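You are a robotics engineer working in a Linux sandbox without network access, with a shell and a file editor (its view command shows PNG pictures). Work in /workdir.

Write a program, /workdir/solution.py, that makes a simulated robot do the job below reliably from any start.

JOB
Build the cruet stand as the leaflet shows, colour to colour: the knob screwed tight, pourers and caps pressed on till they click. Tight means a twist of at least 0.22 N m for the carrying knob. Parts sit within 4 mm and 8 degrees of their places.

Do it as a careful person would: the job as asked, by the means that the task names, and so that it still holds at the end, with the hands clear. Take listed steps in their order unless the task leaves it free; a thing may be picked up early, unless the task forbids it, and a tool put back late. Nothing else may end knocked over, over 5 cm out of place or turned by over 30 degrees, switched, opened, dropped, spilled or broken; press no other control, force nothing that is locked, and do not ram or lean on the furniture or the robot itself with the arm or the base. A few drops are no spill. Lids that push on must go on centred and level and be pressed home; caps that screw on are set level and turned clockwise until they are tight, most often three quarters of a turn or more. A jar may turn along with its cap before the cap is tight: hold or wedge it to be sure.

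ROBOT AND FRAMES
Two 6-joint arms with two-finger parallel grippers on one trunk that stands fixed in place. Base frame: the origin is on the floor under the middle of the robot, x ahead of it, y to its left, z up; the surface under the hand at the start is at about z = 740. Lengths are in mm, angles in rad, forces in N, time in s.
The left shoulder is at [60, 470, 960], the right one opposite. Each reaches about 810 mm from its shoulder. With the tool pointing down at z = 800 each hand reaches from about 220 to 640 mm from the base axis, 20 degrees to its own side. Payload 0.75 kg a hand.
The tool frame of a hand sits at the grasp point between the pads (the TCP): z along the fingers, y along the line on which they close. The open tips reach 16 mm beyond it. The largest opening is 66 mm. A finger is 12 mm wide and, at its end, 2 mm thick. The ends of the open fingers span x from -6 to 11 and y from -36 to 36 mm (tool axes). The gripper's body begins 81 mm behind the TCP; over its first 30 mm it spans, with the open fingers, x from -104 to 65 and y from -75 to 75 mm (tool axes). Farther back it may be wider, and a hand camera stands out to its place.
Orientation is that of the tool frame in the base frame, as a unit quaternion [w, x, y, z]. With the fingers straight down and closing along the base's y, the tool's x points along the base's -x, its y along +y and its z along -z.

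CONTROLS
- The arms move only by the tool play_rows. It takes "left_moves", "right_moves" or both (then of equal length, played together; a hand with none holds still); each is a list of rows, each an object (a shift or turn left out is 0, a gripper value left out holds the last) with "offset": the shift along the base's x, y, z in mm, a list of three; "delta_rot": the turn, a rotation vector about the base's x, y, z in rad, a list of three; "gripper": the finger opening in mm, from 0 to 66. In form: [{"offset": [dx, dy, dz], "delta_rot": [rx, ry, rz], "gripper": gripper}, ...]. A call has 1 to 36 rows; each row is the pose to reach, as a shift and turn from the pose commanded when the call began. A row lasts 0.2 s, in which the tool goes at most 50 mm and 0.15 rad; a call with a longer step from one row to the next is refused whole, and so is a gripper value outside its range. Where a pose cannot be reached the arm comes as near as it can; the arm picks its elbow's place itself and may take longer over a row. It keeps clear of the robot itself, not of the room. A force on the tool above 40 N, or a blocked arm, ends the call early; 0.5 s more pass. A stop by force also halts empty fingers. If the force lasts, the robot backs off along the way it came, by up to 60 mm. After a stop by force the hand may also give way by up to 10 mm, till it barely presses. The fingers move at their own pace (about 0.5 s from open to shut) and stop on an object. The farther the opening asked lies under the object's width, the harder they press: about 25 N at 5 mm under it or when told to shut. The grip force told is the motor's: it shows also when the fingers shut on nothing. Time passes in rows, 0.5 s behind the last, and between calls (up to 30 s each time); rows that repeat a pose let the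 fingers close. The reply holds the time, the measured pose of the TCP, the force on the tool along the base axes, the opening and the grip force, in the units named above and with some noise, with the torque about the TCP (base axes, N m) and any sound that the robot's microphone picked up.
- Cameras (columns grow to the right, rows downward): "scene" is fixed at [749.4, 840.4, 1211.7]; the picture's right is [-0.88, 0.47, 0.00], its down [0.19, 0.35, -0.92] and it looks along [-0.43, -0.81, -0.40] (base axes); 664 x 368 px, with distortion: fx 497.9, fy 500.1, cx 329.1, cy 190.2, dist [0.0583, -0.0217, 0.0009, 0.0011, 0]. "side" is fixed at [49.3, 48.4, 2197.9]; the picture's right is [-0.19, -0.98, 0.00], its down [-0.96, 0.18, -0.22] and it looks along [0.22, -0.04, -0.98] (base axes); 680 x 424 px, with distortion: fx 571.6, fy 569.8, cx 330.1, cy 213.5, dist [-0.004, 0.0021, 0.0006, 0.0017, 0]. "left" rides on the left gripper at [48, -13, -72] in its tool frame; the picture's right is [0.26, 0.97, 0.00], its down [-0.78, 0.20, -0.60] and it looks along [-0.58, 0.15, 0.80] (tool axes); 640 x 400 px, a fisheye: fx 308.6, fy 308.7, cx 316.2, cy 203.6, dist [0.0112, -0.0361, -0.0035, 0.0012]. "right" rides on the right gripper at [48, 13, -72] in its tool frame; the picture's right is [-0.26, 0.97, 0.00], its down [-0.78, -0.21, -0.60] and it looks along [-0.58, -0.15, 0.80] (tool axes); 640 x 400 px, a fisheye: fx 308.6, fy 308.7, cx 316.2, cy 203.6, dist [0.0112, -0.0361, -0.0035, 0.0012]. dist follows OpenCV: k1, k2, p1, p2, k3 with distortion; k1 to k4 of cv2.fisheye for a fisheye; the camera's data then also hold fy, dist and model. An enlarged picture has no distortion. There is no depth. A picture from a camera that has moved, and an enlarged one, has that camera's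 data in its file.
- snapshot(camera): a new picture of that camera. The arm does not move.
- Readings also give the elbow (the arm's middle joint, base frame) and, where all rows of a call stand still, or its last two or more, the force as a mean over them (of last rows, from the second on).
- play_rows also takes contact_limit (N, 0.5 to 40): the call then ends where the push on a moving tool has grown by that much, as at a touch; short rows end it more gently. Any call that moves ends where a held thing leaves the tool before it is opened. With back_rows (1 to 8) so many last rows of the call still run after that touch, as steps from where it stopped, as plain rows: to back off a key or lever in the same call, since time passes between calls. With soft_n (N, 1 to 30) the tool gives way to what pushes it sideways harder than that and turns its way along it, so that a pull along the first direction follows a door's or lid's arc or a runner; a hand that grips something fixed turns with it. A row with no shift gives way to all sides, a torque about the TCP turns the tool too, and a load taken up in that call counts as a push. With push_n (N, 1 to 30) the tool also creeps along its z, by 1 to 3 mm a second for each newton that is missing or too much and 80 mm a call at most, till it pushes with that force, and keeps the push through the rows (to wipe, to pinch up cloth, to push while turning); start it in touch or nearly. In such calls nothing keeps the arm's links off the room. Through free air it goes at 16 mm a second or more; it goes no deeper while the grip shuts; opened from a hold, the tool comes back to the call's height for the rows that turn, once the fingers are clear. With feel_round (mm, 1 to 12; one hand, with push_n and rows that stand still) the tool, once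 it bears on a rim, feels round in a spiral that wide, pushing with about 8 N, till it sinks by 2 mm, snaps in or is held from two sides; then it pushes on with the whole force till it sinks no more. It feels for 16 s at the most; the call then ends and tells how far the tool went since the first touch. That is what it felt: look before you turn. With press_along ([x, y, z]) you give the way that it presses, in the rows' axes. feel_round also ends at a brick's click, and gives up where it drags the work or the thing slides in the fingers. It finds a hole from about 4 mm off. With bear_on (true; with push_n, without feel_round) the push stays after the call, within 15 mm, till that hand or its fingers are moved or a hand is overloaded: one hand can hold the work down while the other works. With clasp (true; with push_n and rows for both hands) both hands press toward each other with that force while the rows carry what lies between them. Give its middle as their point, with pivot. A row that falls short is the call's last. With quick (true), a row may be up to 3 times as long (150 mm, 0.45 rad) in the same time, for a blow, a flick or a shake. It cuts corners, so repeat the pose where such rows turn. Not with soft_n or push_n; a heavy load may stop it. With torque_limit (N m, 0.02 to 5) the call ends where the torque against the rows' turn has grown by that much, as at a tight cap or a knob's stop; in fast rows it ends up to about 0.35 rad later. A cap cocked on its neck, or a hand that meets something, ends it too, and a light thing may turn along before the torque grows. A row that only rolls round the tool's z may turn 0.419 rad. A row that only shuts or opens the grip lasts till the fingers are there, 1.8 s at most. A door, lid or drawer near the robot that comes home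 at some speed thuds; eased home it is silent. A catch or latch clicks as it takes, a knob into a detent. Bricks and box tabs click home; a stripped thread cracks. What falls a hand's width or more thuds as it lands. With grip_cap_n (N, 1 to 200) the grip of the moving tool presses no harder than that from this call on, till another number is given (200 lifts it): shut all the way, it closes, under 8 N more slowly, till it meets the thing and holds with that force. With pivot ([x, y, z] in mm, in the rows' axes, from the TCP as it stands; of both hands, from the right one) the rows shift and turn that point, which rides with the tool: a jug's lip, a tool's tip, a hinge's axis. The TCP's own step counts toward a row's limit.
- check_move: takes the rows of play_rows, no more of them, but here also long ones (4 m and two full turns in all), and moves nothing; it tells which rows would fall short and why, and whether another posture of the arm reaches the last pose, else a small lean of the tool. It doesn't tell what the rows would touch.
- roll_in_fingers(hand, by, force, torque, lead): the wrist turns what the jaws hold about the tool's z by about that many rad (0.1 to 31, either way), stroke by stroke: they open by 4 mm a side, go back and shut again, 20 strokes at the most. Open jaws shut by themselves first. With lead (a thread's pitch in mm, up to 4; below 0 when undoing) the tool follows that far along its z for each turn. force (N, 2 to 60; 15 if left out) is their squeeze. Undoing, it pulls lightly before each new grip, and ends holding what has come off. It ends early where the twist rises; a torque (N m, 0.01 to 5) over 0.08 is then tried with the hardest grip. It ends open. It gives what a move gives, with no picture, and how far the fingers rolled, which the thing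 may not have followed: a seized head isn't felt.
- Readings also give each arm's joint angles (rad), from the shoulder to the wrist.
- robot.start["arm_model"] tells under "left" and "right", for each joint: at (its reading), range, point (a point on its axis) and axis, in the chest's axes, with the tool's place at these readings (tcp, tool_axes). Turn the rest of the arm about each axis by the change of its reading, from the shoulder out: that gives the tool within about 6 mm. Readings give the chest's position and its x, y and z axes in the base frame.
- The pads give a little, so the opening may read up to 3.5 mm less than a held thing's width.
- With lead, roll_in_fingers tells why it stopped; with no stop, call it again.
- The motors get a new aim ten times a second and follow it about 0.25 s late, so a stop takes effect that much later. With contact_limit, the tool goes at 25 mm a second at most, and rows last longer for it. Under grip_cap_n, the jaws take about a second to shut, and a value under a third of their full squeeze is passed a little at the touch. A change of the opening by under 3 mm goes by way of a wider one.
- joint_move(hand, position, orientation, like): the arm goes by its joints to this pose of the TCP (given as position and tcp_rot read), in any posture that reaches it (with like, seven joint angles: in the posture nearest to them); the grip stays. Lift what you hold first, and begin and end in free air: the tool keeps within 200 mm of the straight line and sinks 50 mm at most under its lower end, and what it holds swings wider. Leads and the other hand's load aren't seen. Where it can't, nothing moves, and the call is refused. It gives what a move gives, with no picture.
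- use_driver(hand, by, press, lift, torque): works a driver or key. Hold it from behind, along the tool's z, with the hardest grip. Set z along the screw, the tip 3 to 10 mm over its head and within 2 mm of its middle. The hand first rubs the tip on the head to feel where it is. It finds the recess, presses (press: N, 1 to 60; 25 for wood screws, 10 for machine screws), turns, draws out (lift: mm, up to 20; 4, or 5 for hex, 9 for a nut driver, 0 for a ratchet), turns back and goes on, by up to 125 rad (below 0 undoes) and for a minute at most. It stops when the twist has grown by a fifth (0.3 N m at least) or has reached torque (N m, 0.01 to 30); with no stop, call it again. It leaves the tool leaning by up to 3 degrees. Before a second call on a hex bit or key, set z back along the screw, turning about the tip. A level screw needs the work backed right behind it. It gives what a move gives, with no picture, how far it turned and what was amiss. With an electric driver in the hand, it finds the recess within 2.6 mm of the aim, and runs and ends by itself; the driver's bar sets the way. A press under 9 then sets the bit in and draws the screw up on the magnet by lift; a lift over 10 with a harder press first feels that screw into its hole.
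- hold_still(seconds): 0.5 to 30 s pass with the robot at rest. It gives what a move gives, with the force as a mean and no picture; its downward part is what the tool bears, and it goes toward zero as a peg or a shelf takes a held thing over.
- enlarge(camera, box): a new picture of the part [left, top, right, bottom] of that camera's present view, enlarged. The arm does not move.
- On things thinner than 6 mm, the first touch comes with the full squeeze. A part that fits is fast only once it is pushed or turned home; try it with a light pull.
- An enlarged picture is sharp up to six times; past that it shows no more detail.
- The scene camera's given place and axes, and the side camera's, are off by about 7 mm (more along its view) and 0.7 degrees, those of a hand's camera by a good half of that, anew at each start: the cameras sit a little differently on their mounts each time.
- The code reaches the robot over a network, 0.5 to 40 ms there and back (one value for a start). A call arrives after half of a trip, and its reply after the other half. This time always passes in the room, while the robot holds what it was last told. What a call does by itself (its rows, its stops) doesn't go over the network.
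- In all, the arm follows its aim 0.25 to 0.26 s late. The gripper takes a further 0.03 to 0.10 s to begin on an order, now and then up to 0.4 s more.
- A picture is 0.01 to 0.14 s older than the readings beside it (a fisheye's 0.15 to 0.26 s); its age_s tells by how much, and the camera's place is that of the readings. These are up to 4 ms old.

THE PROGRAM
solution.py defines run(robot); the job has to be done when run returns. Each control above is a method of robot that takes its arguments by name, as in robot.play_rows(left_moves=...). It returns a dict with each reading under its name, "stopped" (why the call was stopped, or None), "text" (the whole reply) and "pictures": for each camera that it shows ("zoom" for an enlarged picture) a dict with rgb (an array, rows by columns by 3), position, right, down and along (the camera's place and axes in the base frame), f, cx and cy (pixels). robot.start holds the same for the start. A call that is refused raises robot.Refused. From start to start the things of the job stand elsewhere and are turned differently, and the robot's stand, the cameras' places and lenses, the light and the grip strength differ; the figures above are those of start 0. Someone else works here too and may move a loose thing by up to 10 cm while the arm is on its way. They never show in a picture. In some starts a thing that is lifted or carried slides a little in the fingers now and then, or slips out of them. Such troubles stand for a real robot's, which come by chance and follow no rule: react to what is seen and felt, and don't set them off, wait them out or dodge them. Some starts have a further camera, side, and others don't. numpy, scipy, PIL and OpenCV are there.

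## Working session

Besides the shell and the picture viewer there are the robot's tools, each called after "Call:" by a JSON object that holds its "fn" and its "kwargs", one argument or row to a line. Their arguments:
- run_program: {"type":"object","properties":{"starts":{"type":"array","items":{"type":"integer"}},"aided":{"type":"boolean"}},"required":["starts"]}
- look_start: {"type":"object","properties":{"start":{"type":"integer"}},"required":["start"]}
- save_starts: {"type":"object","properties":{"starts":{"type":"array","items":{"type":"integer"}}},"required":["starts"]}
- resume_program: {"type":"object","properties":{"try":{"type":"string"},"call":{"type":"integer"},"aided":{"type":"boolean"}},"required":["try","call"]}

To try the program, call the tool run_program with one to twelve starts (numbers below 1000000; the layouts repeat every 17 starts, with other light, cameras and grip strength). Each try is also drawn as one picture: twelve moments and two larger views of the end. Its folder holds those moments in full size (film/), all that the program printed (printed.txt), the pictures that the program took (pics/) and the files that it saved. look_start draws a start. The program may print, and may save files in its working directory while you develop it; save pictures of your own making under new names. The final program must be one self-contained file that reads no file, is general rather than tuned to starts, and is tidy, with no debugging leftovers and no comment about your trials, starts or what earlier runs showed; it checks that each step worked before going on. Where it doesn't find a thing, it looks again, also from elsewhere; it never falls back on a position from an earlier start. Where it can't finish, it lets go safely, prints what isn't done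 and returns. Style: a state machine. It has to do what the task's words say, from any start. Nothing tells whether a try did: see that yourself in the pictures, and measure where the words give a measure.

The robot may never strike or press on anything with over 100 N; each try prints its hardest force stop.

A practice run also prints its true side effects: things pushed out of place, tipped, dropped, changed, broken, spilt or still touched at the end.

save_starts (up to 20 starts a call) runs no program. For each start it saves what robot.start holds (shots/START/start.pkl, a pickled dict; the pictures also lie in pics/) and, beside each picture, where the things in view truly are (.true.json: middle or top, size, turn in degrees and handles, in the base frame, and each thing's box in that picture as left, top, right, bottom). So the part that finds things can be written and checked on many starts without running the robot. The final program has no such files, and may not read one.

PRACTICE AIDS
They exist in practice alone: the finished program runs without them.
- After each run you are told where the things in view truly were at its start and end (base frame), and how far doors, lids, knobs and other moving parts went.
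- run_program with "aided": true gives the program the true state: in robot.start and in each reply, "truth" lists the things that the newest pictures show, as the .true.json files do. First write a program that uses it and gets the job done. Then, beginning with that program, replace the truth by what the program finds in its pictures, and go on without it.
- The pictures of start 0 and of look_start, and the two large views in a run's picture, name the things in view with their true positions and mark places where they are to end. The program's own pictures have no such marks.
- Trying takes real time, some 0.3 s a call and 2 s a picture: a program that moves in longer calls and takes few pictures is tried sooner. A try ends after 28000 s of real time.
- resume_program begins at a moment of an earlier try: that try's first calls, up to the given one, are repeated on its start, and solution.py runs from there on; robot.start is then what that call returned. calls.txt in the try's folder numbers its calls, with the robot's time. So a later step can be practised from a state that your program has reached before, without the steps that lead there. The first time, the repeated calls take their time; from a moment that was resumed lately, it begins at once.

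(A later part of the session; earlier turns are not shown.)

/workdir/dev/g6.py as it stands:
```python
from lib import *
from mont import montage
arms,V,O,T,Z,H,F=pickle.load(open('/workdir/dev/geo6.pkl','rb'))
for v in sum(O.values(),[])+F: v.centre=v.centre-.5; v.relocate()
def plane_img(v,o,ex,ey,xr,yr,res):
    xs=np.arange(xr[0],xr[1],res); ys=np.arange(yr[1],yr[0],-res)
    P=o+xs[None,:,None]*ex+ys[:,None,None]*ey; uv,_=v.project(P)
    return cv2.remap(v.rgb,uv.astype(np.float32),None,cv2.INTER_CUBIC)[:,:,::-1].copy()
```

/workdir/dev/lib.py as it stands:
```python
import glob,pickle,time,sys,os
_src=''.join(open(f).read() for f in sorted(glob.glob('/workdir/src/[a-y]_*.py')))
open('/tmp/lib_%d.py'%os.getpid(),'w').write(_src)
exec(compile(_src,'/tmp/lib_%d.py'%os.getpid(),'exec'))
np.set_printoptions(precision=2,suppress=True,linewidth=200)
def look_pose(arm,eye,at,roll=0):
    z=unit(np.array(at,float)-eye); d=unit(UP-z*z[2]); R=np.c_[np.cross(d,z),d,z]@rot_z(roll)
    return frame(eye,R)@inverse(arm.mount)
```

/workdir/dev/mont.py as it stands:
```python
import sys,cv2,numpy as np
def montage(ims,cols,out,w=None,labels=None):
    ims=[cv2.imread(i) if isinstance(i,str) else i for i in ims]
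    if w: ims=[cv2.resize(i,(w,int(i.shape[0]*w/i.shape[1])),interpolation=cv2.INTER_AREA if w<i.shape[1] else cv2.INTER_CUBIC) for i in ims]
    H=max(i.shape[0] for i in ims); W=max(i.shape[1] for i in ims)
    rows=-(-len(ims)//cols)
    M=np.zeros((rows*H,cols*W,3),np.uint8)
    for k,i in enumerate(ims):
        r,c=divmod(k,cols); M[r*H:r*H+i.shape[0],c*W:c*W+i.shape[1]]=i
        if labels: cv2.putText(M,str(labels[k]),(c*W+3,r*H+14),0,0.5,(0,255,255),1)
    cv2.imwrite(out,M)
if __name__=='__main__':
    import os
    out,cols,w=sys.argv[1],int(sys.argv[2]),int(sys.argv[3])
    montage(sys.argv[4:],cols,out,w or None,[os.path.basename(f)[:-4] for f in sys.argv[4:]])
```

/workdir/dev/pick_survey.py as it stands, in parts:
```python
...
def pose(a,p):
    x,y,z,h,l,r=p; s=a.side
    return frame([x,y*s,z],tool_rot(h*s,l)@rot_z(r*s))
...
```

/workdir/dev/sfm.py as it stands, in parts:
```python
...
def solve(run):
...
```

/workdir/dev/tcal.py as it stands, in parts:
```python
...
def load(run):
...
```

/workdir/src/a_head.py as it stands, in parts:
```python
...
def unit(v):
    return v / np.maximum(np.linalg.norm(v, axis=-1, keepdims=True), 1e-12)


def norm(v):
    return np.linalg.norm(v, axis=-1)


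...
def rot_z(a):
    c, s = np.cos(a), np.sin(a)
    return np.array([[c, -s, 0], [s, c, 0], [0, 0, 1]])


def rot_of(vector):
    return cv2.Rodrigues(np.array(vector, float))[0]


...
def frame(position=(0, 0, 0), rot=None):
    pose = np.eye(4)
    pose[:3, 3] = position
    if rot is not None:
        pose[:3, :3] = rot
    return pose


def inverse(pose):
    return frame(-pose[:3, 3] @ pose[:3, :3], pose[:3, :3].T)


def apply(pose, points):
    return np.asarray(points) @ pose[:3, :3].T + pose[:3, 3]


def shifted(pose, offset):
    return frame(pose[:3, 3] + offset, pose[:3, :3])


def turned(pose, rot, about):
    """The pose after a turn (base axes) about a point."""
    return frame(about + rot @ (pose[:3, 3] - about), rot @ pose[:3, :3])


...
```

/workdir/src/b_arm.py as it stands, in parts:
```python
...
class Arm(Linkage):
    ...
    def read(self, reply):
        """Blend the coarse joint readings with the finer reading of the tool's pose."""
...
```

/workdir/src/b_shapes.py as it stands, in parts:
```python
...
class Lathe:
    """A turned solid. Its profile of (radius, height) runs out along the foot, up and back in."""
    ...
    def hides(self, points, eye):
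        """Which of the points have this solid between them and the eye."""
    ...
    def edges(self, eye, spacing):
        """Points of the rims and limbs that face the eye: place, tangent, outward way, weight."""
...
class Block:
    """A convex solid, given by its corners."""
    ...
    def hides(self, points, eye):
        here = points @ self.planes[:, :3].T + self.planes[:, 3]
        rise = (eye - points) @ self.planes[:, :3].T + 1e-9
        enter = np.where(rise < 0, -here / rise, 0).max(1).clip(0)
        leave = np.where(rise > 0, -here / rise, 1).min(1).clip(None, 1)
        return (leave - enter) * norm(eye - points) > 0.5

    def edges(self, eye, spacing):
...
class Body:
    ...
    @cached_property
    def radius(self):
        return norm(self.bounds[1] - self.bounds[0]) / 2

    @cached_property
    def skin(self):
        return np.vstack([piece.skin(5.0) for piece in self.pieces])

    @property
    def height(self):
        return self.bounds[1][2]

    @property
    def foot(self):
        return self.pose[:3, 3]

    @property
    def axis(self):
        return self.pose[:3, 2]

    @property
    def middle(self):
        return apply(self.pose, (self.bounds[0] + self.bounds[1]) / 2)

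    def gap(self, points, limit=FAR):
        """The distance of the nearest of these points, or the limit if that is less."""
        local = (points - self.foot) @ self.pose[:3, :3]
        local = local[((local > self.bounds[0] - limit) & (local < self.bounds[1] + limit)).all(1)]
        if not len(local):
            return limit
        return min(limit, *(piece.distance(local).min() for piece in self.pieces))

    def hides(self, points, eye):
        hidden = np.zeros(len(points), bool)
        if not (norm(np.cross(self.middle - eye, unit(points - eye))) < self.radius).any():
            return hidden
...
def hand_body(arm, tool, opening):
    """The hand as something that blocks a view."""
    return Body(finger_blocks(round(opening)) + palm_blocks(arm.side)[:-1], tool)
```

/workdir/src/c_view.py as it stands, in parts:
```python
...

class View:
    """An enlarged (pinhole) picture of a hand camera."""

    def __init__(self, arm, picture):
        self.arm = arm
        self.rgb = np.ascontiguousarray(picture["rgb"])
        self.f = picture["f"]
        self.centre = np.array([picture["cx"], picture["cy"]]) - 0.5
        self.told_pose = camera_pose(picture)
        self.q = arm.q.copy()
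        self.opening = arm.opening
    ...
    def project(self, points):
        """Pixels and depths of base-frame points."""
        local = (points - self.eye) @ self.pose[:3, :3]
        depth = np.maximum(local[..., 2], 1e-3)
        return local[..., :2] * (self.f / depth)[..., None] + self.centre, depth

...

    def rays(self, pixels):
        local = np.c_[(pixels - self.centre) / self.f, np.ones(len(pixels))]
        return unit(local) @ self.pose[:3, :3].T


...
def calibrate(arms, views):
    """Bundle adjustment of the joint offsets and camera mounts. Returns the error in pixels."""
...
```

Call:
{"fn": "run_program", "kwargs": {
  "starts": [182,183,184,185,186],
  "aided": true
}}

```text
start 182: the program ran to its end; ended at 75 s after 88 calls; force stops 0; side effects: none; picture: runs/007_start182/film.png
truly, at the start (base frame, mm): cruet stand middle [499.0, -74.0, 823.0], turned -2.0 degrees; olive oil cruet middle [461.0, 304.0, 810.0], turned -136.0 degrees; sesame oil cruet middle [348.0, -133.0, 802.0], turned -80.0 degrees; wine vinegar cruet middle [594.0, 281.0, 810.0], turned 56.0 degrees; cider vinegar cruet middle [445.0, 141.0, 810.0], turned 168.0 degrees; beech column middle [516.0, 195.0, 799.0], turned -90.0 degrees; neck guard middle [575.0, -412.0, 756.0], turned 15.0 degrees; beech collar middle [444.0, 60.0, 752.0], turned -160.0 degrees; brass washer middle [371.0, 195.0, 757.0], turned -90.0 degrees; carrying knob middle [342.0, 301.0, 782.0], turned -94.0 degrees; green pourer middle [338.0, -307.0, 776.0], turned -41.0 degrees; yellow pourer middle [427.0, -396.0, 776.0], turned -158.0 degrees; red pourer middle [298.0, -423.0, 768.0], turned -142.0 degrees; blue pourer middle [284.0, -482.0, 768.0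], turned 39.0 degrees; green dust cap middle [358.0, -207.0, 757.0], turned -173.0 degrees; yellow dust cap middle [334.0, -515.0, 747.0], turned -165.0 degrees
truly, at the end (base frame, mm): cruet stand middle [499.0, -74.0, 823.0], turned -2.0 degrees; olive oil cruet middle [461.0, 304.0, 810.0], turned -136.0 degrees; sesame oil cruet middle [348.0, -133.0, 802.0], turned -80.0 degrees; wine vinegar cruet middle [594.0, 281.0, 810.0], turned 56.0 degrees; cider vinegar cruet middle [445.0, 141.0, 810.0], turned 168.0 degrees; beech column middle [516.0, 195.0, 799.0], turned -90.0 degrees; neck guard middle [575.0, -412.0, 756.0], turned 15.0 degrees; beech collar middle [444.0, 60.0, 752.0], turned -160.0 degrees; brass washer middle [371.0, 195.0, 757.0], turned -90.0 degrees; carrying knob middle [342.0, 301.0, 782.0], turned -94.0 degrees; green pourer middle [338.0, -307.0, 776.0], turned -41.0 degrees; yellow pourer middle [427.0, -396.0, 776.0], turned -158.0 degrees; red pourer middle [298.0, -423.0, 768.0], turned -142.0 degrees; blue pourer middle [284.0, -482.0, 768.0], turned 39.0 degrees; green dust cap middle [358.0, -207.0, 757.0], turned -173.0 degrees; yellow dust cap middle [334.0, -515.0, 747.0], turned -165.0 degrees

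start 183: the program ran to its end; ended at 76 s after 88 calls; force stops 0; side effects: none; picture: runs/007_start183/film.png
truly, at the start (base frame, mm): cruet stand middle [428.0, 30.0, 823.0], turned -91.0 degrees; olive oil cruet middle [753.0, 280.0, 802.0], turned 51.0 degrees; sesame oil cruet middle [580.0, 85.0, 802.0], turned -58.0 degrees; wine vinegar cruet middle [594.0, 459.0, 802.0], turned 171.0 degrees; cider vinegar cruet middle [586.0, -17.0, 802.0], turned -13.0 degrees; beech column middle [516.0, 295.0, 799.0], turned -90.0 degrees; neck guard middle [534.0, -200.0, 756.0], turned -90.0 degrees; beech collar middle [626.0, 386.0, 752.0], turned 57.0 degrees; brass washer middle [371.0, 295.0, 757.0], turned -90.0 degrees; carrying knob middle [442.0, 407.0, 782.0], turned -128.0 degrees; green pourer middle [502.0, -322.0, 776.0], turned -32.0 degrees; yellow pourer middle [436.0, -401.0, 768.0], turned -179.0 degrees; red pourer middle [445.0, -314.0, 776.0], turned 62.0 degrees; blue pourer middle [354.0, -237.0, 776.0], turned 82.0 degrees; green dust cap middle [293.0, -232.0, 749.0], turned 107.0 degrees; yellow dust cap middle [309.0, -102.0, 749.0], turned 99.0 degrees
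truly, at the end (base frame, mm): cruet stand middle [428.0, 30.0, 823.0], turned -91.0 degrees; olive oil cruet middle [753.0, 280.0, 802.0], turned 51.0 degrees; sesame oil cruet middle [580.0, 85.0, 802.0], turned -58.0 degrees; wine vinegar cruet middle [594.0, 459.0, 802.0], turned 171.0 degrees; cider vinegar cruet middle [586.0, -17.0, 802.0], turned -13.0 degrees; beech column middle [516.0, 295.0, 799.0], turned -90.0 degrees; neck guard middle [534.0, -200.0, 756.0], turned -90.0 degrees; beech collar middle [626.0, 386.0, 752.0], turned 57.0 degrees; brass washer middle [371.0, 295.0, 757.0], turned -90.0 degrees; carrying knob middle [442.0, 407.0, 782.0], turned -128.0 degrees; green pourer middle [502.0, -322.0, 776.0], turned -32.0 degrees; yellow pourer middle [436.0, -401.0, 768.0], turned -179.0 degrees; red pourer middle [445.0, -314.0, 776.0], turned 62.0 degrees; blue pourer middle [354.0, -237.0, 776.0], turned 82.0 degrees; green dust cap middle [293.0, -232.0, 749.0], turned 107.0 degrees; yellow dust cap middle [309.0, -102.0, 749.0], turned 99.0 degrees

start 184: the program ran to its end; ended at 73 s after 88 calls; force stops 0; side effects: none; picture: runs/007_start184/film.png
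truly, at the start (base frame, mm): cruet stand middle [439.0, -70.0, 823.0], turned 7.0 degrees; olive oil cruet middle [489.0, 305.0, 810.0], turned 8.0 degrees; sesame oil cruet middle [368.0, 411.0, 764.0], turned 0.0 degrees; wine vinegar cruet middle [477.0, 85.0, 810.0], turned 14.0 degrees; cider vinegar cruet middle [617.0, -115.0, 802.0], turned 4.0 degrees; beech column middle [516.0, 195.0, 799.0], turned -90.0 degrees; neck guard middle [534.0, -300.0, 756.0], turned -90.0 degrees; beech collar middle [443.0, 196.0, 754.0], turned -141.0 degrees; brass washer middle [371.0, 195.0, 757.0], turned -90.0 degrees; carrying knob middle [579.0, 82.0, 782.0], turned -171.0 degrees; green pourer middle [291.0, -195.0, 768.0], turned -83.0 degrees; yellow pourer middle [281.0, -39.0, 768.0], turned -160.0 degrees; red pourer middle [302.0, -298.0, 768.0], turned 72.0 degrees; blue pourer middle [367.0, -363.0, 776.0], turned 55.0 degrees; green dust cap middle [472.0, -439.0, 757.0], turned 123.0 degrees; yellow dust cap middle [309.0, -240.0, 747.0], turned -86.0 degrees
truly, at the end (base frame, mm): cruet stand middle [439.0, -70.0, 823.0], turned 7.0 degrees; olive oil cruet middle [489.0, 305.0, 810.0], turned 8.0 degrees; sesame oil cruet middle [368.0, 411.0, 764.0], turned 0.0 degrees; wine vinegar cruet middle [477.0, 85.0, 810.0], turned 14.0 degrees; cider vinegar cruet middle [617.0, -115.0, 802.0], turned 4.0 degrees; beech column middle [516.0, 195.0, 799.0], turned -90.0 degrees; neck guard middle [534.0, -300.0, 756.0], turned -90.0 degrees; beech collar middle [443.0, 196.0, 754.0], turned -141.0 degrees; brass washer middle [371.0, 195.0, 757.0], turned -90.0 degrees; carrying knob middle [579.0, 82.0, 782.0], turned -171.0 degrees; green pourer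 middle [291.0, -195.0, 768.0], turned -83.0 degrees; yellow pourer middle [281.0, -39.0, 768.0], turned -160.0 degrees; red pourer middle [302.0, -298.0, 768.0], turned 72.0 degrees; blue pourer middle [367.0, -363.0, 776.0], turned 55.0 degrees; green dust cap middle [472.0, -439.0, 757.0], turned 123.0 degrees; yellow dust cap middle [309.0, -240.0, 747.0], turned -86.0 degrees

start 185: the program ran to its end; ended at 73 s after 88 calls; force stops 0; side effects: none; picture: runs/007_start185/film.png
truly, at the start (base frame, mm): cruet stand middle [502.0, 12.0, 823.0], turned -88.0 degrees; olive oil cruet middle [499.0, 349.0, 810.0], turned 171.0 degrees; sesame oil cruet middle [398.0, 176.0, 810.0], turned 25.0 degrees; wine vinegar cruet middle [707.0, 358.0, 764.0], turned -92.0 degrees; cider vinegar cruet middle [531.0, 179.0, 810.0], turned -90.0 degrees; beech column middle [516.0, 295.0, 799.0], turned -90.0 degrees; neck guard middle [534.0, -200.0, 756.0], turned -90.0 degrees; beech collar middle [406.0, 421.0, 754.0], turned -65.0 degrees; brass washer middle [371.0, 295.0, 757.0], turned -90.0 degrees; carrying knob middle [424.0, 322.0, 782.0], turned -143.0 degrees; green pourer middle [456.0, -408.0, 768.0], turned 2.0 degrees; yellow pourer middle [335.0, 14.0, 768.0], turned -175.0 degrees; red pourer middle [298.0, -284.0, 768.0], turned -88.0 degrees; blue pourer middle [325.0, 61.0, 768.0], turned -33.0 degrees; green dust cap middle [330.0, -233.0, 757.0], turned -45.0 degrees; yellow dust cap middle [341.0, -165.0, 757.0], turned 150.0 degrees
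truly, at the end (base frame, mm): cruet stand middle [502.0, 12.0, 823.0], turned -88.0 degrees; olive oil cruet middle [499.0, 349.0, 810.0], turned 171.0 degrees; sesame oil cruet middle [398.0, 176.0, 810.0], turned 25.0 degrees; wine vinegar cruet middle [707.0, 358.0, 764.0], turned -92.0 degrees; cider vinegar cruet middle [531.0, 179.0, 810.0], turned -90.0 degrees; beech column middle [516.0, 295.0, 799.0], turned -90.0 degrees; neck guard middle [534.0, -200.0, 756.0], turned -90.0 degrees; beech collar middle [406.0, 421.0, 754.0], turned -65.0 degrees; brass washer middle [371.0, 295.0, 757.0], turned -90.0 degrees; carrying knob middle [424.0, 322.0, 782.0], turned -143.0 degrees; green pourer middle [456.0, -408.0, 768.0], turned 2.0 degrees; yellow pourer middle [335.0, 14.0, 768.0], turned -175.0 degrees; red pourer middle [298.0, -284.0, 768.0], turned -88.0 degrees; blue pourer middle [325.0, 61.0, 768.0], turned -33.0 degrees; green dust cap middle [330.0, -233.0, 757.0], turned -45.0 degrees; yellow dust cap middle [341.0, -165.0, 757.0], turned 150.0 degrees

start 186: the program ran to its end; ended at 75 s after 88 calls; force stops 0; side effects: none; picture: runs/007_start186/film.png
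truly, at the start (base frame, mm): cruet stand middle [474.0, 1.0, 823.0], turned -91.0 degrees; olive oil cruet middle [314.0, 356.0, 810.0], turned 141.0 degrees; sesame oil cruet middle [246.0, 210.0, 802.0], turned -66.0 degrees; wine vinegar cruet middle [540.0, 167.0, 810.0], turned 34.0 degrees; cider vinegar cruet middle [699.0, 334.0, 802.0], turned -115.0 degrees; beech column middle [466.0, 245.0, 799.0], turned -90.0 degrees; neck guard middle [484.0, -250.0, 756.0], turned -90.0 degrees; beech collar middle [391.0, 256.0, 754.0], turned -118.0 degrees; brass washer middle [321.0, 245.0, 757.0], turned -90.0 degrees; carrying knob middle [287.0, 104.0, 774.0], turned 18.0 degrees; green pourer middle [433.0, -443.0, 768.0], turned 70.0 degrees; yellow pourer middle [462.0, -390.0, 776.0], turned -49.0 degrees; red pourer middle [248.0, -372.0, 768.0], turned 89.0 degrees; blue pourer middle [326.0, -174.0, 776.0], turned 18.0 degrees; green dust cap middle [376.0, -536.0, 749.0], turned 140.0 degrees; yellow dust cap middle [334.0, -260.0, 757.0], turned -15.0 degrees
truly, at the end (base frame, mm): cruet stand middle [474.0, 1.0, 823.0], turned -91.0 degrees; olive oil cruet middle [314.0, 356.0, 810.0], turned 141.0 degrees; sesame oil cruet middle [246.0, 210.0, 802.0], turned -66.0 degrees; wine vinegar cruet middle [540.0, 167.0, 810.0], turned 34.0 degrees; cider vinegar cruet middle [699.0, 334.0, 802.0], turned -115.0 degrees; beech column middle [466.0, 245.0, 799.0], turned -90.0 degrees; neck guard middle [484.0, -250.0, 756.0], turned -90.0 degrees; beech collar middle [391.0, 256.0, 754.0], turned -118.0 degrees; brass washer middle [321.0, 245.0, 757.0], turned -90.0 degrees; carrying knob middle [287.0, 104.0, 774.0], turned 18.0 degrees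; green pourer middle [433.0, -443.0, 768.0], turned 70.0 degrees; yellow pourer middle [462.0, -390.0, 776.0], turned -49.0 degrees; red pourer middle [248.0, -372.0, 768.0], turned 89.0 degrees; blue pourer middle [326.0, -174.0, 776.0], turned 18.0 degrees; green dust cap middle [376.0, -536.0, 749.0], turned 140.0 degrees; yellow dust cap middle [334.0, -260.0, 757.0], turned -15.0 degrees
```

```bash
cd /workdir/dev; mkdir -p sv; cat > prep_sv.py <<'E'
from lib import *
for f in sys.argv[1:]:
    s=int(f.split('start')[1].split('/')[0]); arms,V,T0,TT=pickle.load(open(f,'rb')); t=time.time()
    e=calibrate(arms,V); T={t['name']:t for t in T0}; moved=[]
    for k,tt in enumerate(TT):
        for x in tt or []:
            if x['name'] in T and norm(np.subtract(x['centre'],T[x['name']]['centre']))>3: moved.append((k,x['name']))
            T[x['name']]=x
    print(s,round(e,2),len(calibrate.dbg[0]),round(time.time()-t,1),len(T),moved,arms[0].offsets*1e3,flush=True)
    pickle.dump((arms,V,T,calibrate.dbg[0]),open(f'sv/{s}.pkl','wb'))
E
export OMP_NUM_THREADS=1 OPENBLAS_NUM_THREADS=1; ls ../runs/00[67]_*/survey.pkl | xargs -n 9 -P 2 python prep_sv.py
cat > t2.py <<'E'
from lib import *
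from mont import montage
ims=[]
for s in range(170,187):
    arms,V,T,X=pickle.load(open(f'sv/{s}.pkl','rb'))
    xs=np.arange(950,100,-3.); ys=np.arange(720,-780,-3.)
    G=np.stack(np.broadcast_arrays(xs[:,None],ys[None],744.),-1); S=[]
    for v in V:
        uv=v.project(G)[0].astype(np.float32); im=cv2.remap(v.rgb,uv,None,1).astype(np.float32); im[cv2.remap(v.clear_mask,uv,None,0)==0]=np.nan; S.append(im)
    S=np.sort(np.array(S),0); n=(~np.isnan(S)).sum(0); M=np.nan_to_num(np.take_along_axis(S,(n//2)[None].clip(0,len(S)-1),0)[0]).astype(np.uint8)[:,:,::-1].copy()
    ims.append(M)
montage(ims[:16],4,'a.png',None,list(range(17)))
E
python t2.py
```

```text
179 0.22 780 13.3 16 [] [ -5.64  -5.81   4.06  22.3  -46.09 -48.56]
170 0.19 1171 17.3 16 [] [  2.78  -4.64  -1.09 -23.9   -7.15  27.57]
180 0.21 765 15.9 16 [] [ 1.78 -5.18 -2.01  8.96 31.62 21.68]
171 0.2 897 14.9 16 [] [ -1.69   0.97   5.29  16.73 -10.74  11.64]
181 0.22 1073 15.2 16 [] [ 19.94  -5.84  -8.12 -38.84  53.58  20.05]
172 0.2 1041 18.8 16 [] [  9.13   1.01  -5.61 -27.27 -11.53  17.7 ]
182 0.21 610 17.1 16 [] [ 4.5  -5.54 -4.92  3.59 24.83  9.1 ]
173 0.24 1177 19.2 16 [] [ 2.99 -3.35 -4.35 10.91 11.35 63.99]
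183 0.2 396 11.8 16 [] [-15.15  -5.69   4.73  55.7  -10.31 -39.21]
174 0.21 925 19.1 16 [] [ 7.1  -0.58 -0.24  3.21 46.58  0.27]
184 0.22 595 17.3 16 [] [-5.46  3.11 -1.64 43.65 -9.63 15.64]
185 0.24 833 17.3 16 [] [ 26.15   6.94  -4.98 -70.67  -4.23 -11.41]
175 0.22 1029 19.0 16 [] [-25.04  -2.98  -9.7   41.74 -35.94  89.47]
186 0.2 574 13.9 16 [] [ -8.84  -2.33  -4.29   9.06 -26.62  47.31]
176 0.23 1113 19.4 16 [] [ 12.26   3.95  -6.52 -57.83 -22.95  41.12]
177 0.24 1142 13.8 16 [] [  5.23   5.49  -6.51 -50.86 -23.01  17.69]
178 0.2 1105 15.2 16 [] [  9.27  -3.46 -11.   -29.25  -5.94 -51.76]
```

View /workdir/dev/a.png

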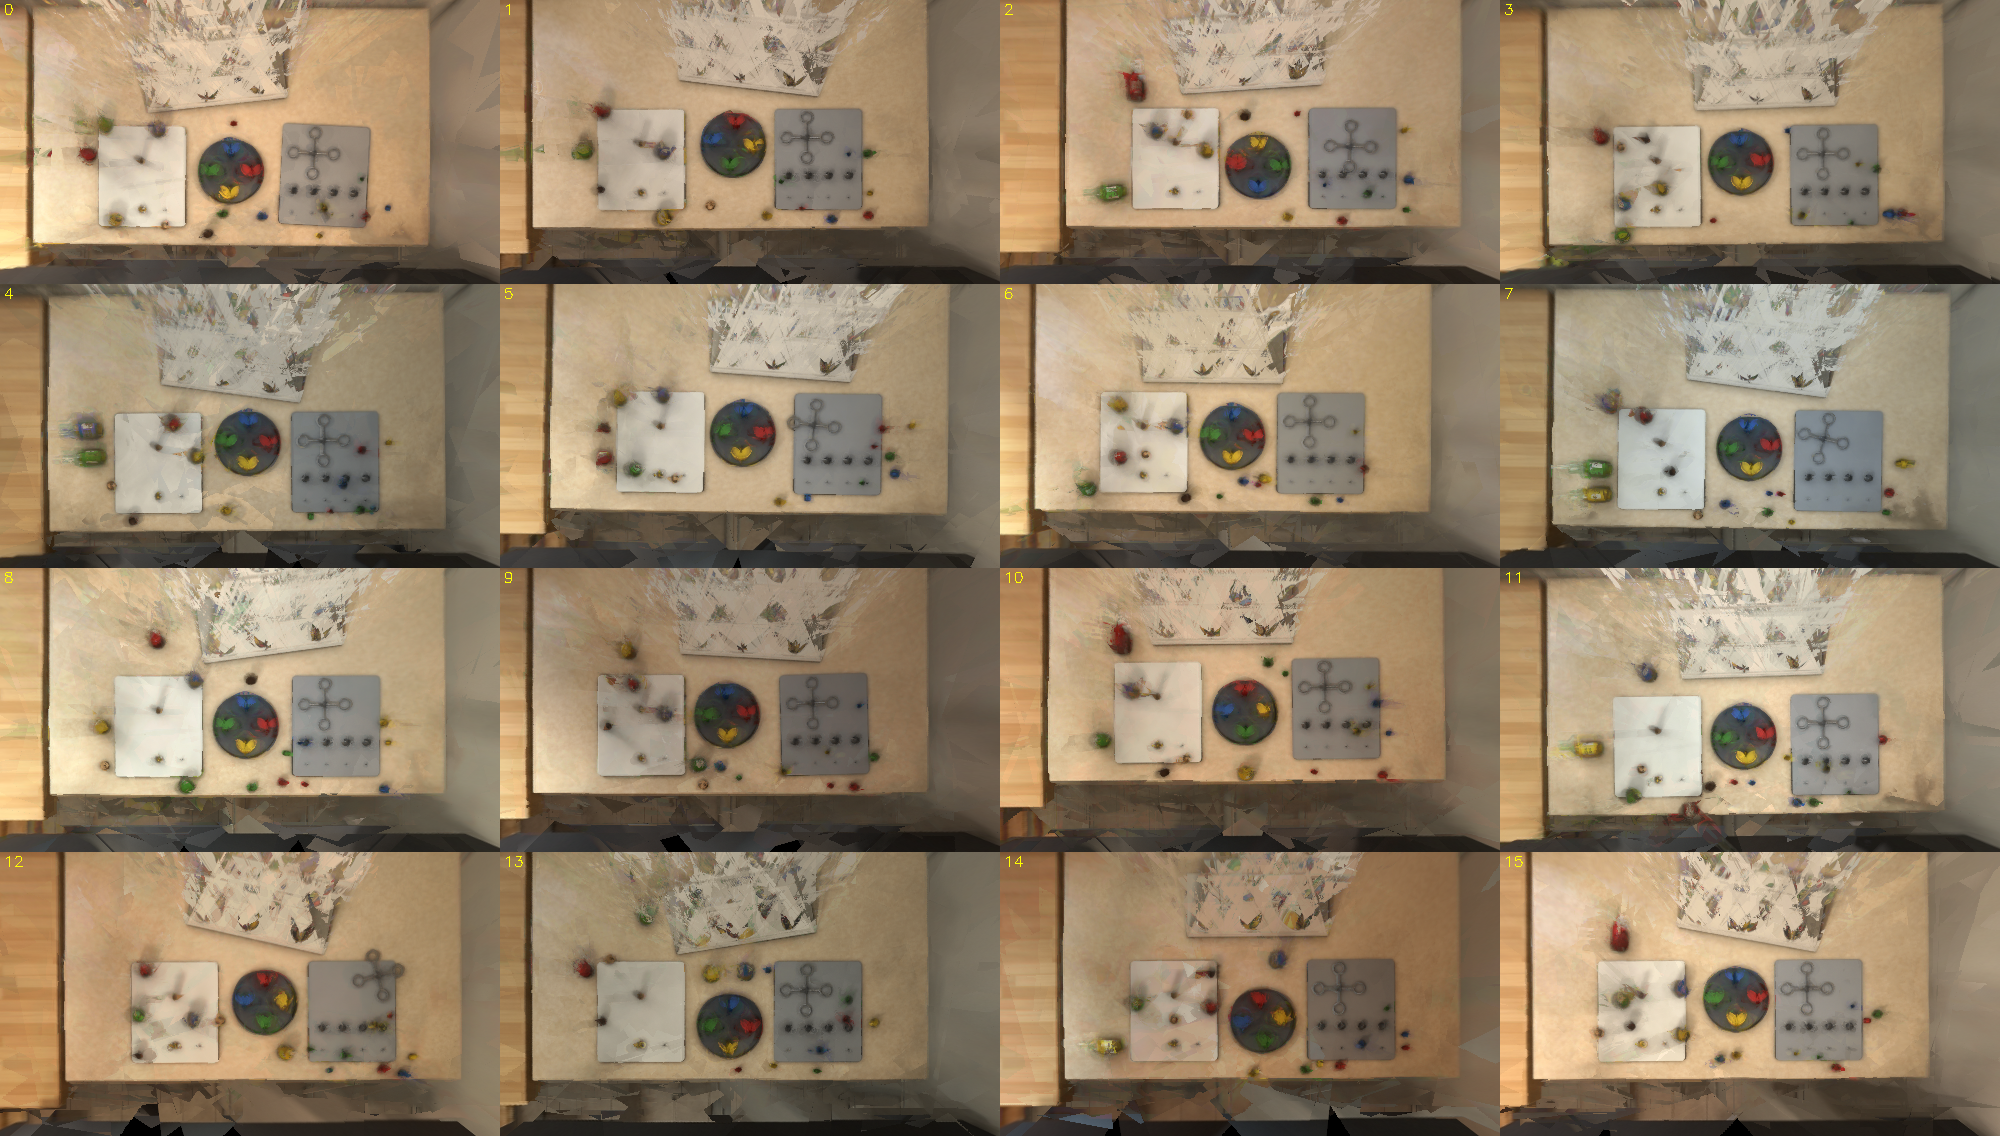

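```bash
cd /workdir; cat > src/b_zparts.py <<'E'
# --------------------------------------------------------------------------- the parts

COLOURS = ("green", "yellow", "red", "blue")  # the seats, counter-clockwise from the stand's x
LIQUIDS = {"green": "olive", "yellow": "amber", "red": "wine", "blue": "amber"}
SEAT_SPOTS = dict(zip(COLOURS, [(60, 0), (0, 60), (-60, 0), (0, -60)]))
DECK_Z, SEAT_Z, ROD_TOP = 22.0, 24.0, 166.0
TRAY_HEIGHT = 8.0


def tube(inner, outer, foot, top):
    return [(inner, foot), (outer, foot), (outer, top), (inner, top)]


@lru_cache(maxsize=None)
def pieces_of(kind, colour=None):
    """The solids of a part. Its origin is the middle of its foot, its axis z."""
    if kind == "stand":
        seat = [(0, DECK_Z), (29, DECK_Z), (29, 34), (25.5, 34), (25.5, SEAT_Z), (0, SEAT_Z)]
        return [Lathe(tube(0, 95, 0, DECK_Z), "slate"),
                Lathe([(0, DECK_Z), (4, DECK_Z), (4, 165), (3, ROD_TOP), (0, ROD_TOP)], "steel"),
                *[Lathe(seat, name, spot) for name, spot in SEAT_SPOTS.items()]]
    if kind == "cruet":
        glass = [(0, 0), (22, 0), (24, 2), (24, 84), (12, 104), (12, 125), (8.5, 125), (8.5, 104), (0, 104)]
        return [Lathe(glass, "glass", weight=0.5), Lathe(tube(23.9, 24.3, 20, 70), colour),
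                Lathe(tube(0, 21, 6, 82), LIQUIDS[colour])]
    if kind == "guard":
        return [Lathe(tube(5, 10, 0, 16), "steel"),
                *[Lathe(tube(13.5, 19, 0, 4), "steel", spot) for spot in SEAT_SPOTS.values()],
                *[Block(Block.box((9, 42), (-5, 5), (0, 3)).corners @ rot_z(k * np.pi / 2), "steel")
                  for k in range(4)]]
    if kind == "pourer":
        return [Lathe([(0, 0), (6.5, 0), (8.3, 2.5), (8.3, 14), (13.5, 14), (13.5, 25), (11.5, 27), (0, 27)], colour),
                Lathe([(0, 27), (3.5, 27), (3.5, 55), (2.5, 56), (0, 56)], "steel")]
    if kind == "knob":
        return [Lathe([(0, 0), (11, 0), (11, 25), (8, 28), (8, 44), (17, 51), (17, 64), (13, 68), (0, 68)], "walnut")]
    if kind == "cap":
        return [Lathe([(3.7, 0), (7, 0), (7, 17), (6, 18), (0, 18), (0, 14), (3.7, 14)], colour)]
    return [{"column": Lathe(tube(5, 10, 0, 103), "beech"), "collar": Lathe(tube(5, 13, 0, 12), "beech"),
             "washer": Lathe(tube(4.7, 12, 0, 2), "brass")}[kind]]


class Part(Body):
    """A thing on the table, as the program believes it to be."""

    def __init__(self, kind, colour=None, pose=None):
        super().__init__(pieces_of(kind, colour), pose)
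        self.kind, self.colour = kind, colour

    def __str__(self):
        return f"{self.colour} {self.kind}" if self.colour else self.kind

    def at(self, pose):
        return Part(self.kind, self.colour, pose)


E
cat > src/c_zfit.py <<'E'
# --------------------------------------------------------------------------- fitting shapes

SEARCH = 12  # samples on either side of an edge


def visible_edges(body, view, spacing, screens):
    """The body's edge points that show in a view: place, way across, weight and piece."""
    eye = apply(inverse(body.pose), view.eye)
    rows = np.vstack([np.c_[np.hstack(found[:3]), found[3], np.full(len(found[3]), k)]
                      for k, found in enumerate(p.edges(eye, spacing) for p in body.pieces)])
    points = apply(body.pose, rows[:, :3])
    pixels, depth = view.project(points)
    keep = (depth > 20) & (pixels > 4).all(1) & (pixels < len(view.rgb) - 5).all(1)
    for screen in screens:
        keep[keep] = ~screen.hides(points[keep], view.eye)
    rows, points, rot = rows[keep], points[keep], body.pose[:3, :3]
    across = np.cross(points - view.eye, rows[:, 3:6] @ rot.T)
    across *= np.where((across * (rows[:, 6:9] @ rot.T)).sum(1) < 0, -1, 1)[:, None]
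    return points, unit(across @ view.pose[:3, :2]), rows[:, 9], rows[:, 10].astype(int)


class EdgeSearch:
    """The edges found in a picture on short lines across a body's expected edges."""

    def __init__(self, body, view, reach, screens):
        self.body, self.view = body, view
        per_mm = view.f / max(norm(body.middle - view.eye), 60)
        self.step = max(reach * per_mm / SEARCH, 0.5 * view.blur)
        spacing = max(4 * self.step / per_mm, body.radius / 25)
        points, self.across, self.weight, piece = visible_edges(body, view, spacing, screens)
        self.local = apply(inverse(body.pose), points)
        self.pixels = view.project(points)[0]
        if not len(points):
            return
        lines = self.pixels[:, None] + self.across[:, None] * (
            np.arange(-SEARCH - 3, SEARCH + 4)[:, None] * self.step)
        along = self.across[:, None, ::-1] * [1.5 * self.step, -1.5 * self.step]
        rgb = sum(view.sample(lines + k * along, self.step) for k in (-1, 0, 1)) / 3
        slope = norm((rgb[:, 3:-1] - rgb[:, 1:-3]) / np.sqrt(rgb[:, 2:-2].mean(2, keepdims=True) + 40))
        before, here, after = slope[:, :-2], slope[:, 1:-1], slope[:, 2:]
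        bend = np.maximum(2 * here - before - after, 1e-6)
        self.offsets = np.arange(-SEARCH, SEARCH + 1) + ((after - before) / bend / 2).clip(-1, 1)
        self.strength = ((here > before) & (here >= after)) * here**2 / (here**2 + 0.6**2)
        self.strength *= np.sqrt(here / (here.max(1, keepdims=True) + 1e-6))
        for k, solid in enumerate(body.pieces):
            own = piece == k
            if solid.colour in TINTS and own.any():
                like = likeness(rgb[own] * view.gain, solid.colour)
                inside, outside = like[:, :-6], like[:, 6:]
                self.strength[own] *= 0.1 + 0.9 * np.where(
                    self.weight[own, None] < 1, np.maximum(inside, outside), inside * (1 - 0.5 * outside))
            self.weight[own] *= solid.weight

    def match(self, shift, width):
        """For a camera shifted so: each line's miss in steps, its support, and its derivatives."""
        points = apply(self.body.pose, self.local)
        pixels, depth = self.view.project(points - shift)
        miss = self.offsets - (((pixels - self.pixels) * self.across).sum(1) / self.step)[:, None]
        share = self.strength * np.exp(-0.5 * (miss / width) ** 2)
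        total = share.sum(1)
        slant = ((self.view.centre - pixels) * self.across).sum(1)
        by_shift = np.c_[self.across * self.view.f, slant] @ self.view.pose[:3, :3].T
        by_shift /= (depth * self.step)[:, None]
        self.support = self.weight * total / (total + 0.1)
        return (share * miss).sum(1) / (total + 1e-9), by_shift, points


def fit(spreads, views, screens=(), reach=4.0, looseness=0.5):
    """Move bodies onto their edges in the views.

    spreads gives, for each body, how far its shift and turn may be off (base axes); each camera
    may be off by looseness. Returns the last searches and the cameras' shifts.
    """
    bodies = list(spreads)
    prior = np.r_[np.concatenate(list(spreads.values())), np.full(3 * len(views), looseness)] ** -2.0
    moved = np.zeros(len(prior))
    shifts = moved[6 * len(bodies):].reshape(-1, 3)
    for span in [r for r in (reach, reach / 2, reach / 4) if r > 2] + [1.5]:
        searches = [EdgeSearch(body, view, span, [*bodies, *screens, *view.hands])
                    for body in bodies for view in views]
        searches = [search for search in searches if len(search.local)]
        for width in (6, 4.5, 3, 3, 2, 2) if span > 2 else (3, 2, 1.5, 1.5, 1.5, 1.5):
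            normal, pull = np.diag(prior), -prior * moved
            for search in searches:
                b, v = bodies.index(search.body), views.index(search.view)
                miss, by_shift, points = search.match(shifts[v], width)
                rows = np.c_[by_shift, np.cross(points - search.body.middle, by_shift), -by_shift]
                index = np.r_[6 * b + np.arange(6), 6 * len(bodies) + 3 * v + np.arange(3)]
                weighted = rows.T * search.support / width**2
                normal[np.ix_(index, index)] += weighted @ rows
                pull[index] += weighted @ miss
            step = np.linalg.solve(normal, pull)
            moved += step
            for body, own in zip(bodies, step[:6 * len(bodies)].reshape(-1, 6)):
                body.pose = shifted(turned(body.pose, rot_of(own[3:]), body.middle), own[:3])
    for body in bodies:
        own = [search for search in searches if search.body is body]
        body.match = sum(s.support.sum() for s in own) / (sum(s.weight.sum() for s in own) + 5)
    fit.dbg = searches, np.linalg.inv(normal)  # DEV
    return shifts


E
python - <<'E'
s=open('/workdir/src/c_view.py').read()
s=s.replace('''class View:
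    """An enlarged (pinhole) picture of a hand camera."""
''','''TINTS = {}


class View:
    """An enlarged (pinhole) picture of a hand camera."""

    gain = np.ones(3)  # what brings its colours to those of the table in plain light
    other_hand = ()
''')
s=s.replace('''    def rays(self, pixels):''','''    @property
    def hands(self):
        return [hand_body(self.arm, self.tool, self.opening), *self.other_hand]

    @property
    def blur(self):
        """The size of the finest detail, in pixels."""
        return max(1.0, self.f / 1400)

    @cached_property
    def pyramid(self):
        return list(itertools.accumulate(range(4), lambda rgb, _: cv2.pyrDown(rgb), initial=self.rgb))

    def sample(self, pixels, step):
        """The colours at these pixels, smoothed to suit samples that far apart."""
        level = int(np.clip(np.log2(step) + 0.7, 0, 4))
        return cv2.remap(self.pyramid[level], (pixels / 2**level).astype(np.float32), None,
                         cv2.INTER_LINEAR, borderMode=cv2.BORDER_REPLICATE).astype(np.float32)

    def rays(self, pixels):''')
open('/workdir/src/c_view.py','w').write(s)
E
cat >> dev/lib.py <<'E'

NAMES={'cruet stand':('stand',None),'olive oil cruet':('cruet','green'),'sesame oil cruet':('cruet','yellow'),'wine vinegar cruet':('cruet','red'),'cider vinegar cruet':('cruet','blue'),'beech column':('column',None),'neck guard':('guard',None),'beech collar':('collar',None),'brass washer':('washer',None),'carrying knob':('knob',None),**{c+' pourer':('pourer',c) for c in COLOURS},**{c+' dust cap':('cap',c) for c in COLOURS}}
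def true_part(t):
    p=Part(*NAMES[t['name']]); p.pose=frame([*t['centre'][:2],t['foot_top_z'][0]],rot_z(np.radians(t['yaw']+180*(p.kind=='stand')))); return p
def overlay(v,bodies,screens=(),shift=0,sp=None,crop=None,size=None):
    k=1; lo=np.zeros(2); im=v.rgb[:,:,::-1].copy()
    if crop is not None:
        c,d=v.project(crop[0]); r=crop[1]*v.f/d; lo=c-r; k=size/(2*r)
        im=cv2.warpAffine(im,np.c_[np.eye(2)*k,-lo*k],(size,size),flags=cv2.INTER_CUBIC)
    for b in bodies:
        P,n,w,_=visible_edges(b,v,sp or max(.7,7*norm(b.middle-v.eye)/v.f/k),[*bodies,*screens,*v.hands])
        for u,ww in zip((v.project(P-shift)[0]-lo)*k,w): cv2.circle(im,tuple(int(x) for x in u*16),12,(255,0,255) if ww==1 else (255,255,0),-1,cv2.LINE_AA,4)
    return im[::-1,::-1].copy()
from mont import montage
E
cd dev; cat > t3.py <<'E'
from g6 import *
parts={n:true_part(t) for n,t in T.items() if t['tilt']==0}; ims=[]
for n in O:
    if n not in parts: continue
    p=parts[n]; f0=p.foot.copy(); oth=[q for q in parts.values() if q is not p]; t=time.time()
    sh=fit({p:[3,3,.3,.003,.003,.05]},O[n],oth,looseness=1); print(n,p.foot-f0,round(p.match,2),round(time.time()-t,2),norm(sh))
    for k,(v,s) in enumerate(zip(O[n],sh)):
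        if f'{n}{k}' in sys.argv[1:]: ims.append(overlay(v,[p],oth,s,crop=(p.middle,max(T[n]['size'])*.62),size=660))
montage(ims,3,'a.png')
E
python t3.py 'cruet stand0' 'cruet stand1' 'sesame oil cruet0' 'neck guard0' 'neck guard2' 'carrying knob1' 'green pourer0' 'beech collar1' 'green dust cap1'
```

```text
cruet stand [ 2.82 -4.3  -0.62] 0.52 0.11 [3.59 4.12 2.17]
olive oil cruet [ 2.55 -1.02 -0.04] 0.52 0.07 [0.72 0.58 0.61]
sesame oil cruet [ 2.29 -1.79 -0.21] 0.47 0.09 [2.17 2.13 1.37 1.4 ]
wine vinegar cruet [ 2.63 -1.6  -0.27] 0.52 0.07 [1.67 2.32 1.81 1.16]
cider vinegar cruet [ 3.01 -3.31  0.01] 0.57 0.07 [1.41 1.18 1.01 2.08]
beech column [ 1.51 -2.62  0.24] 0.5 0.05 [2.52 1.72 1.46 1.21]
neck guard [ 1.04 -0.43 -0.49] 0.49 0.08 [1.57 1.73 2.65]
beech collar [-1.86  0.09 -0.02] 0.43 0.03 [0.   0.86 0.81]
brass washer [-0.16  0.39 -0.04] 0.49 0.03 [0.64 0.63 0.43]
carrying knob [ 2.93 -1.91  0.14] 0.54 0.05 [1.4  3.38 2.36 1.97]
green pourer [ 1.6  -3.03  0.02] 0.6 0.05 [1.05 1.02 1.25]
green dust cap [ 2.23 -3.39  0.45] 0.66 0.04 [1.68 0.   3.59 2.24]
yellow dust cap [ 0.55 -3.14  0.04] 0.42 0.04 [1.29 1.26 1.45]
```

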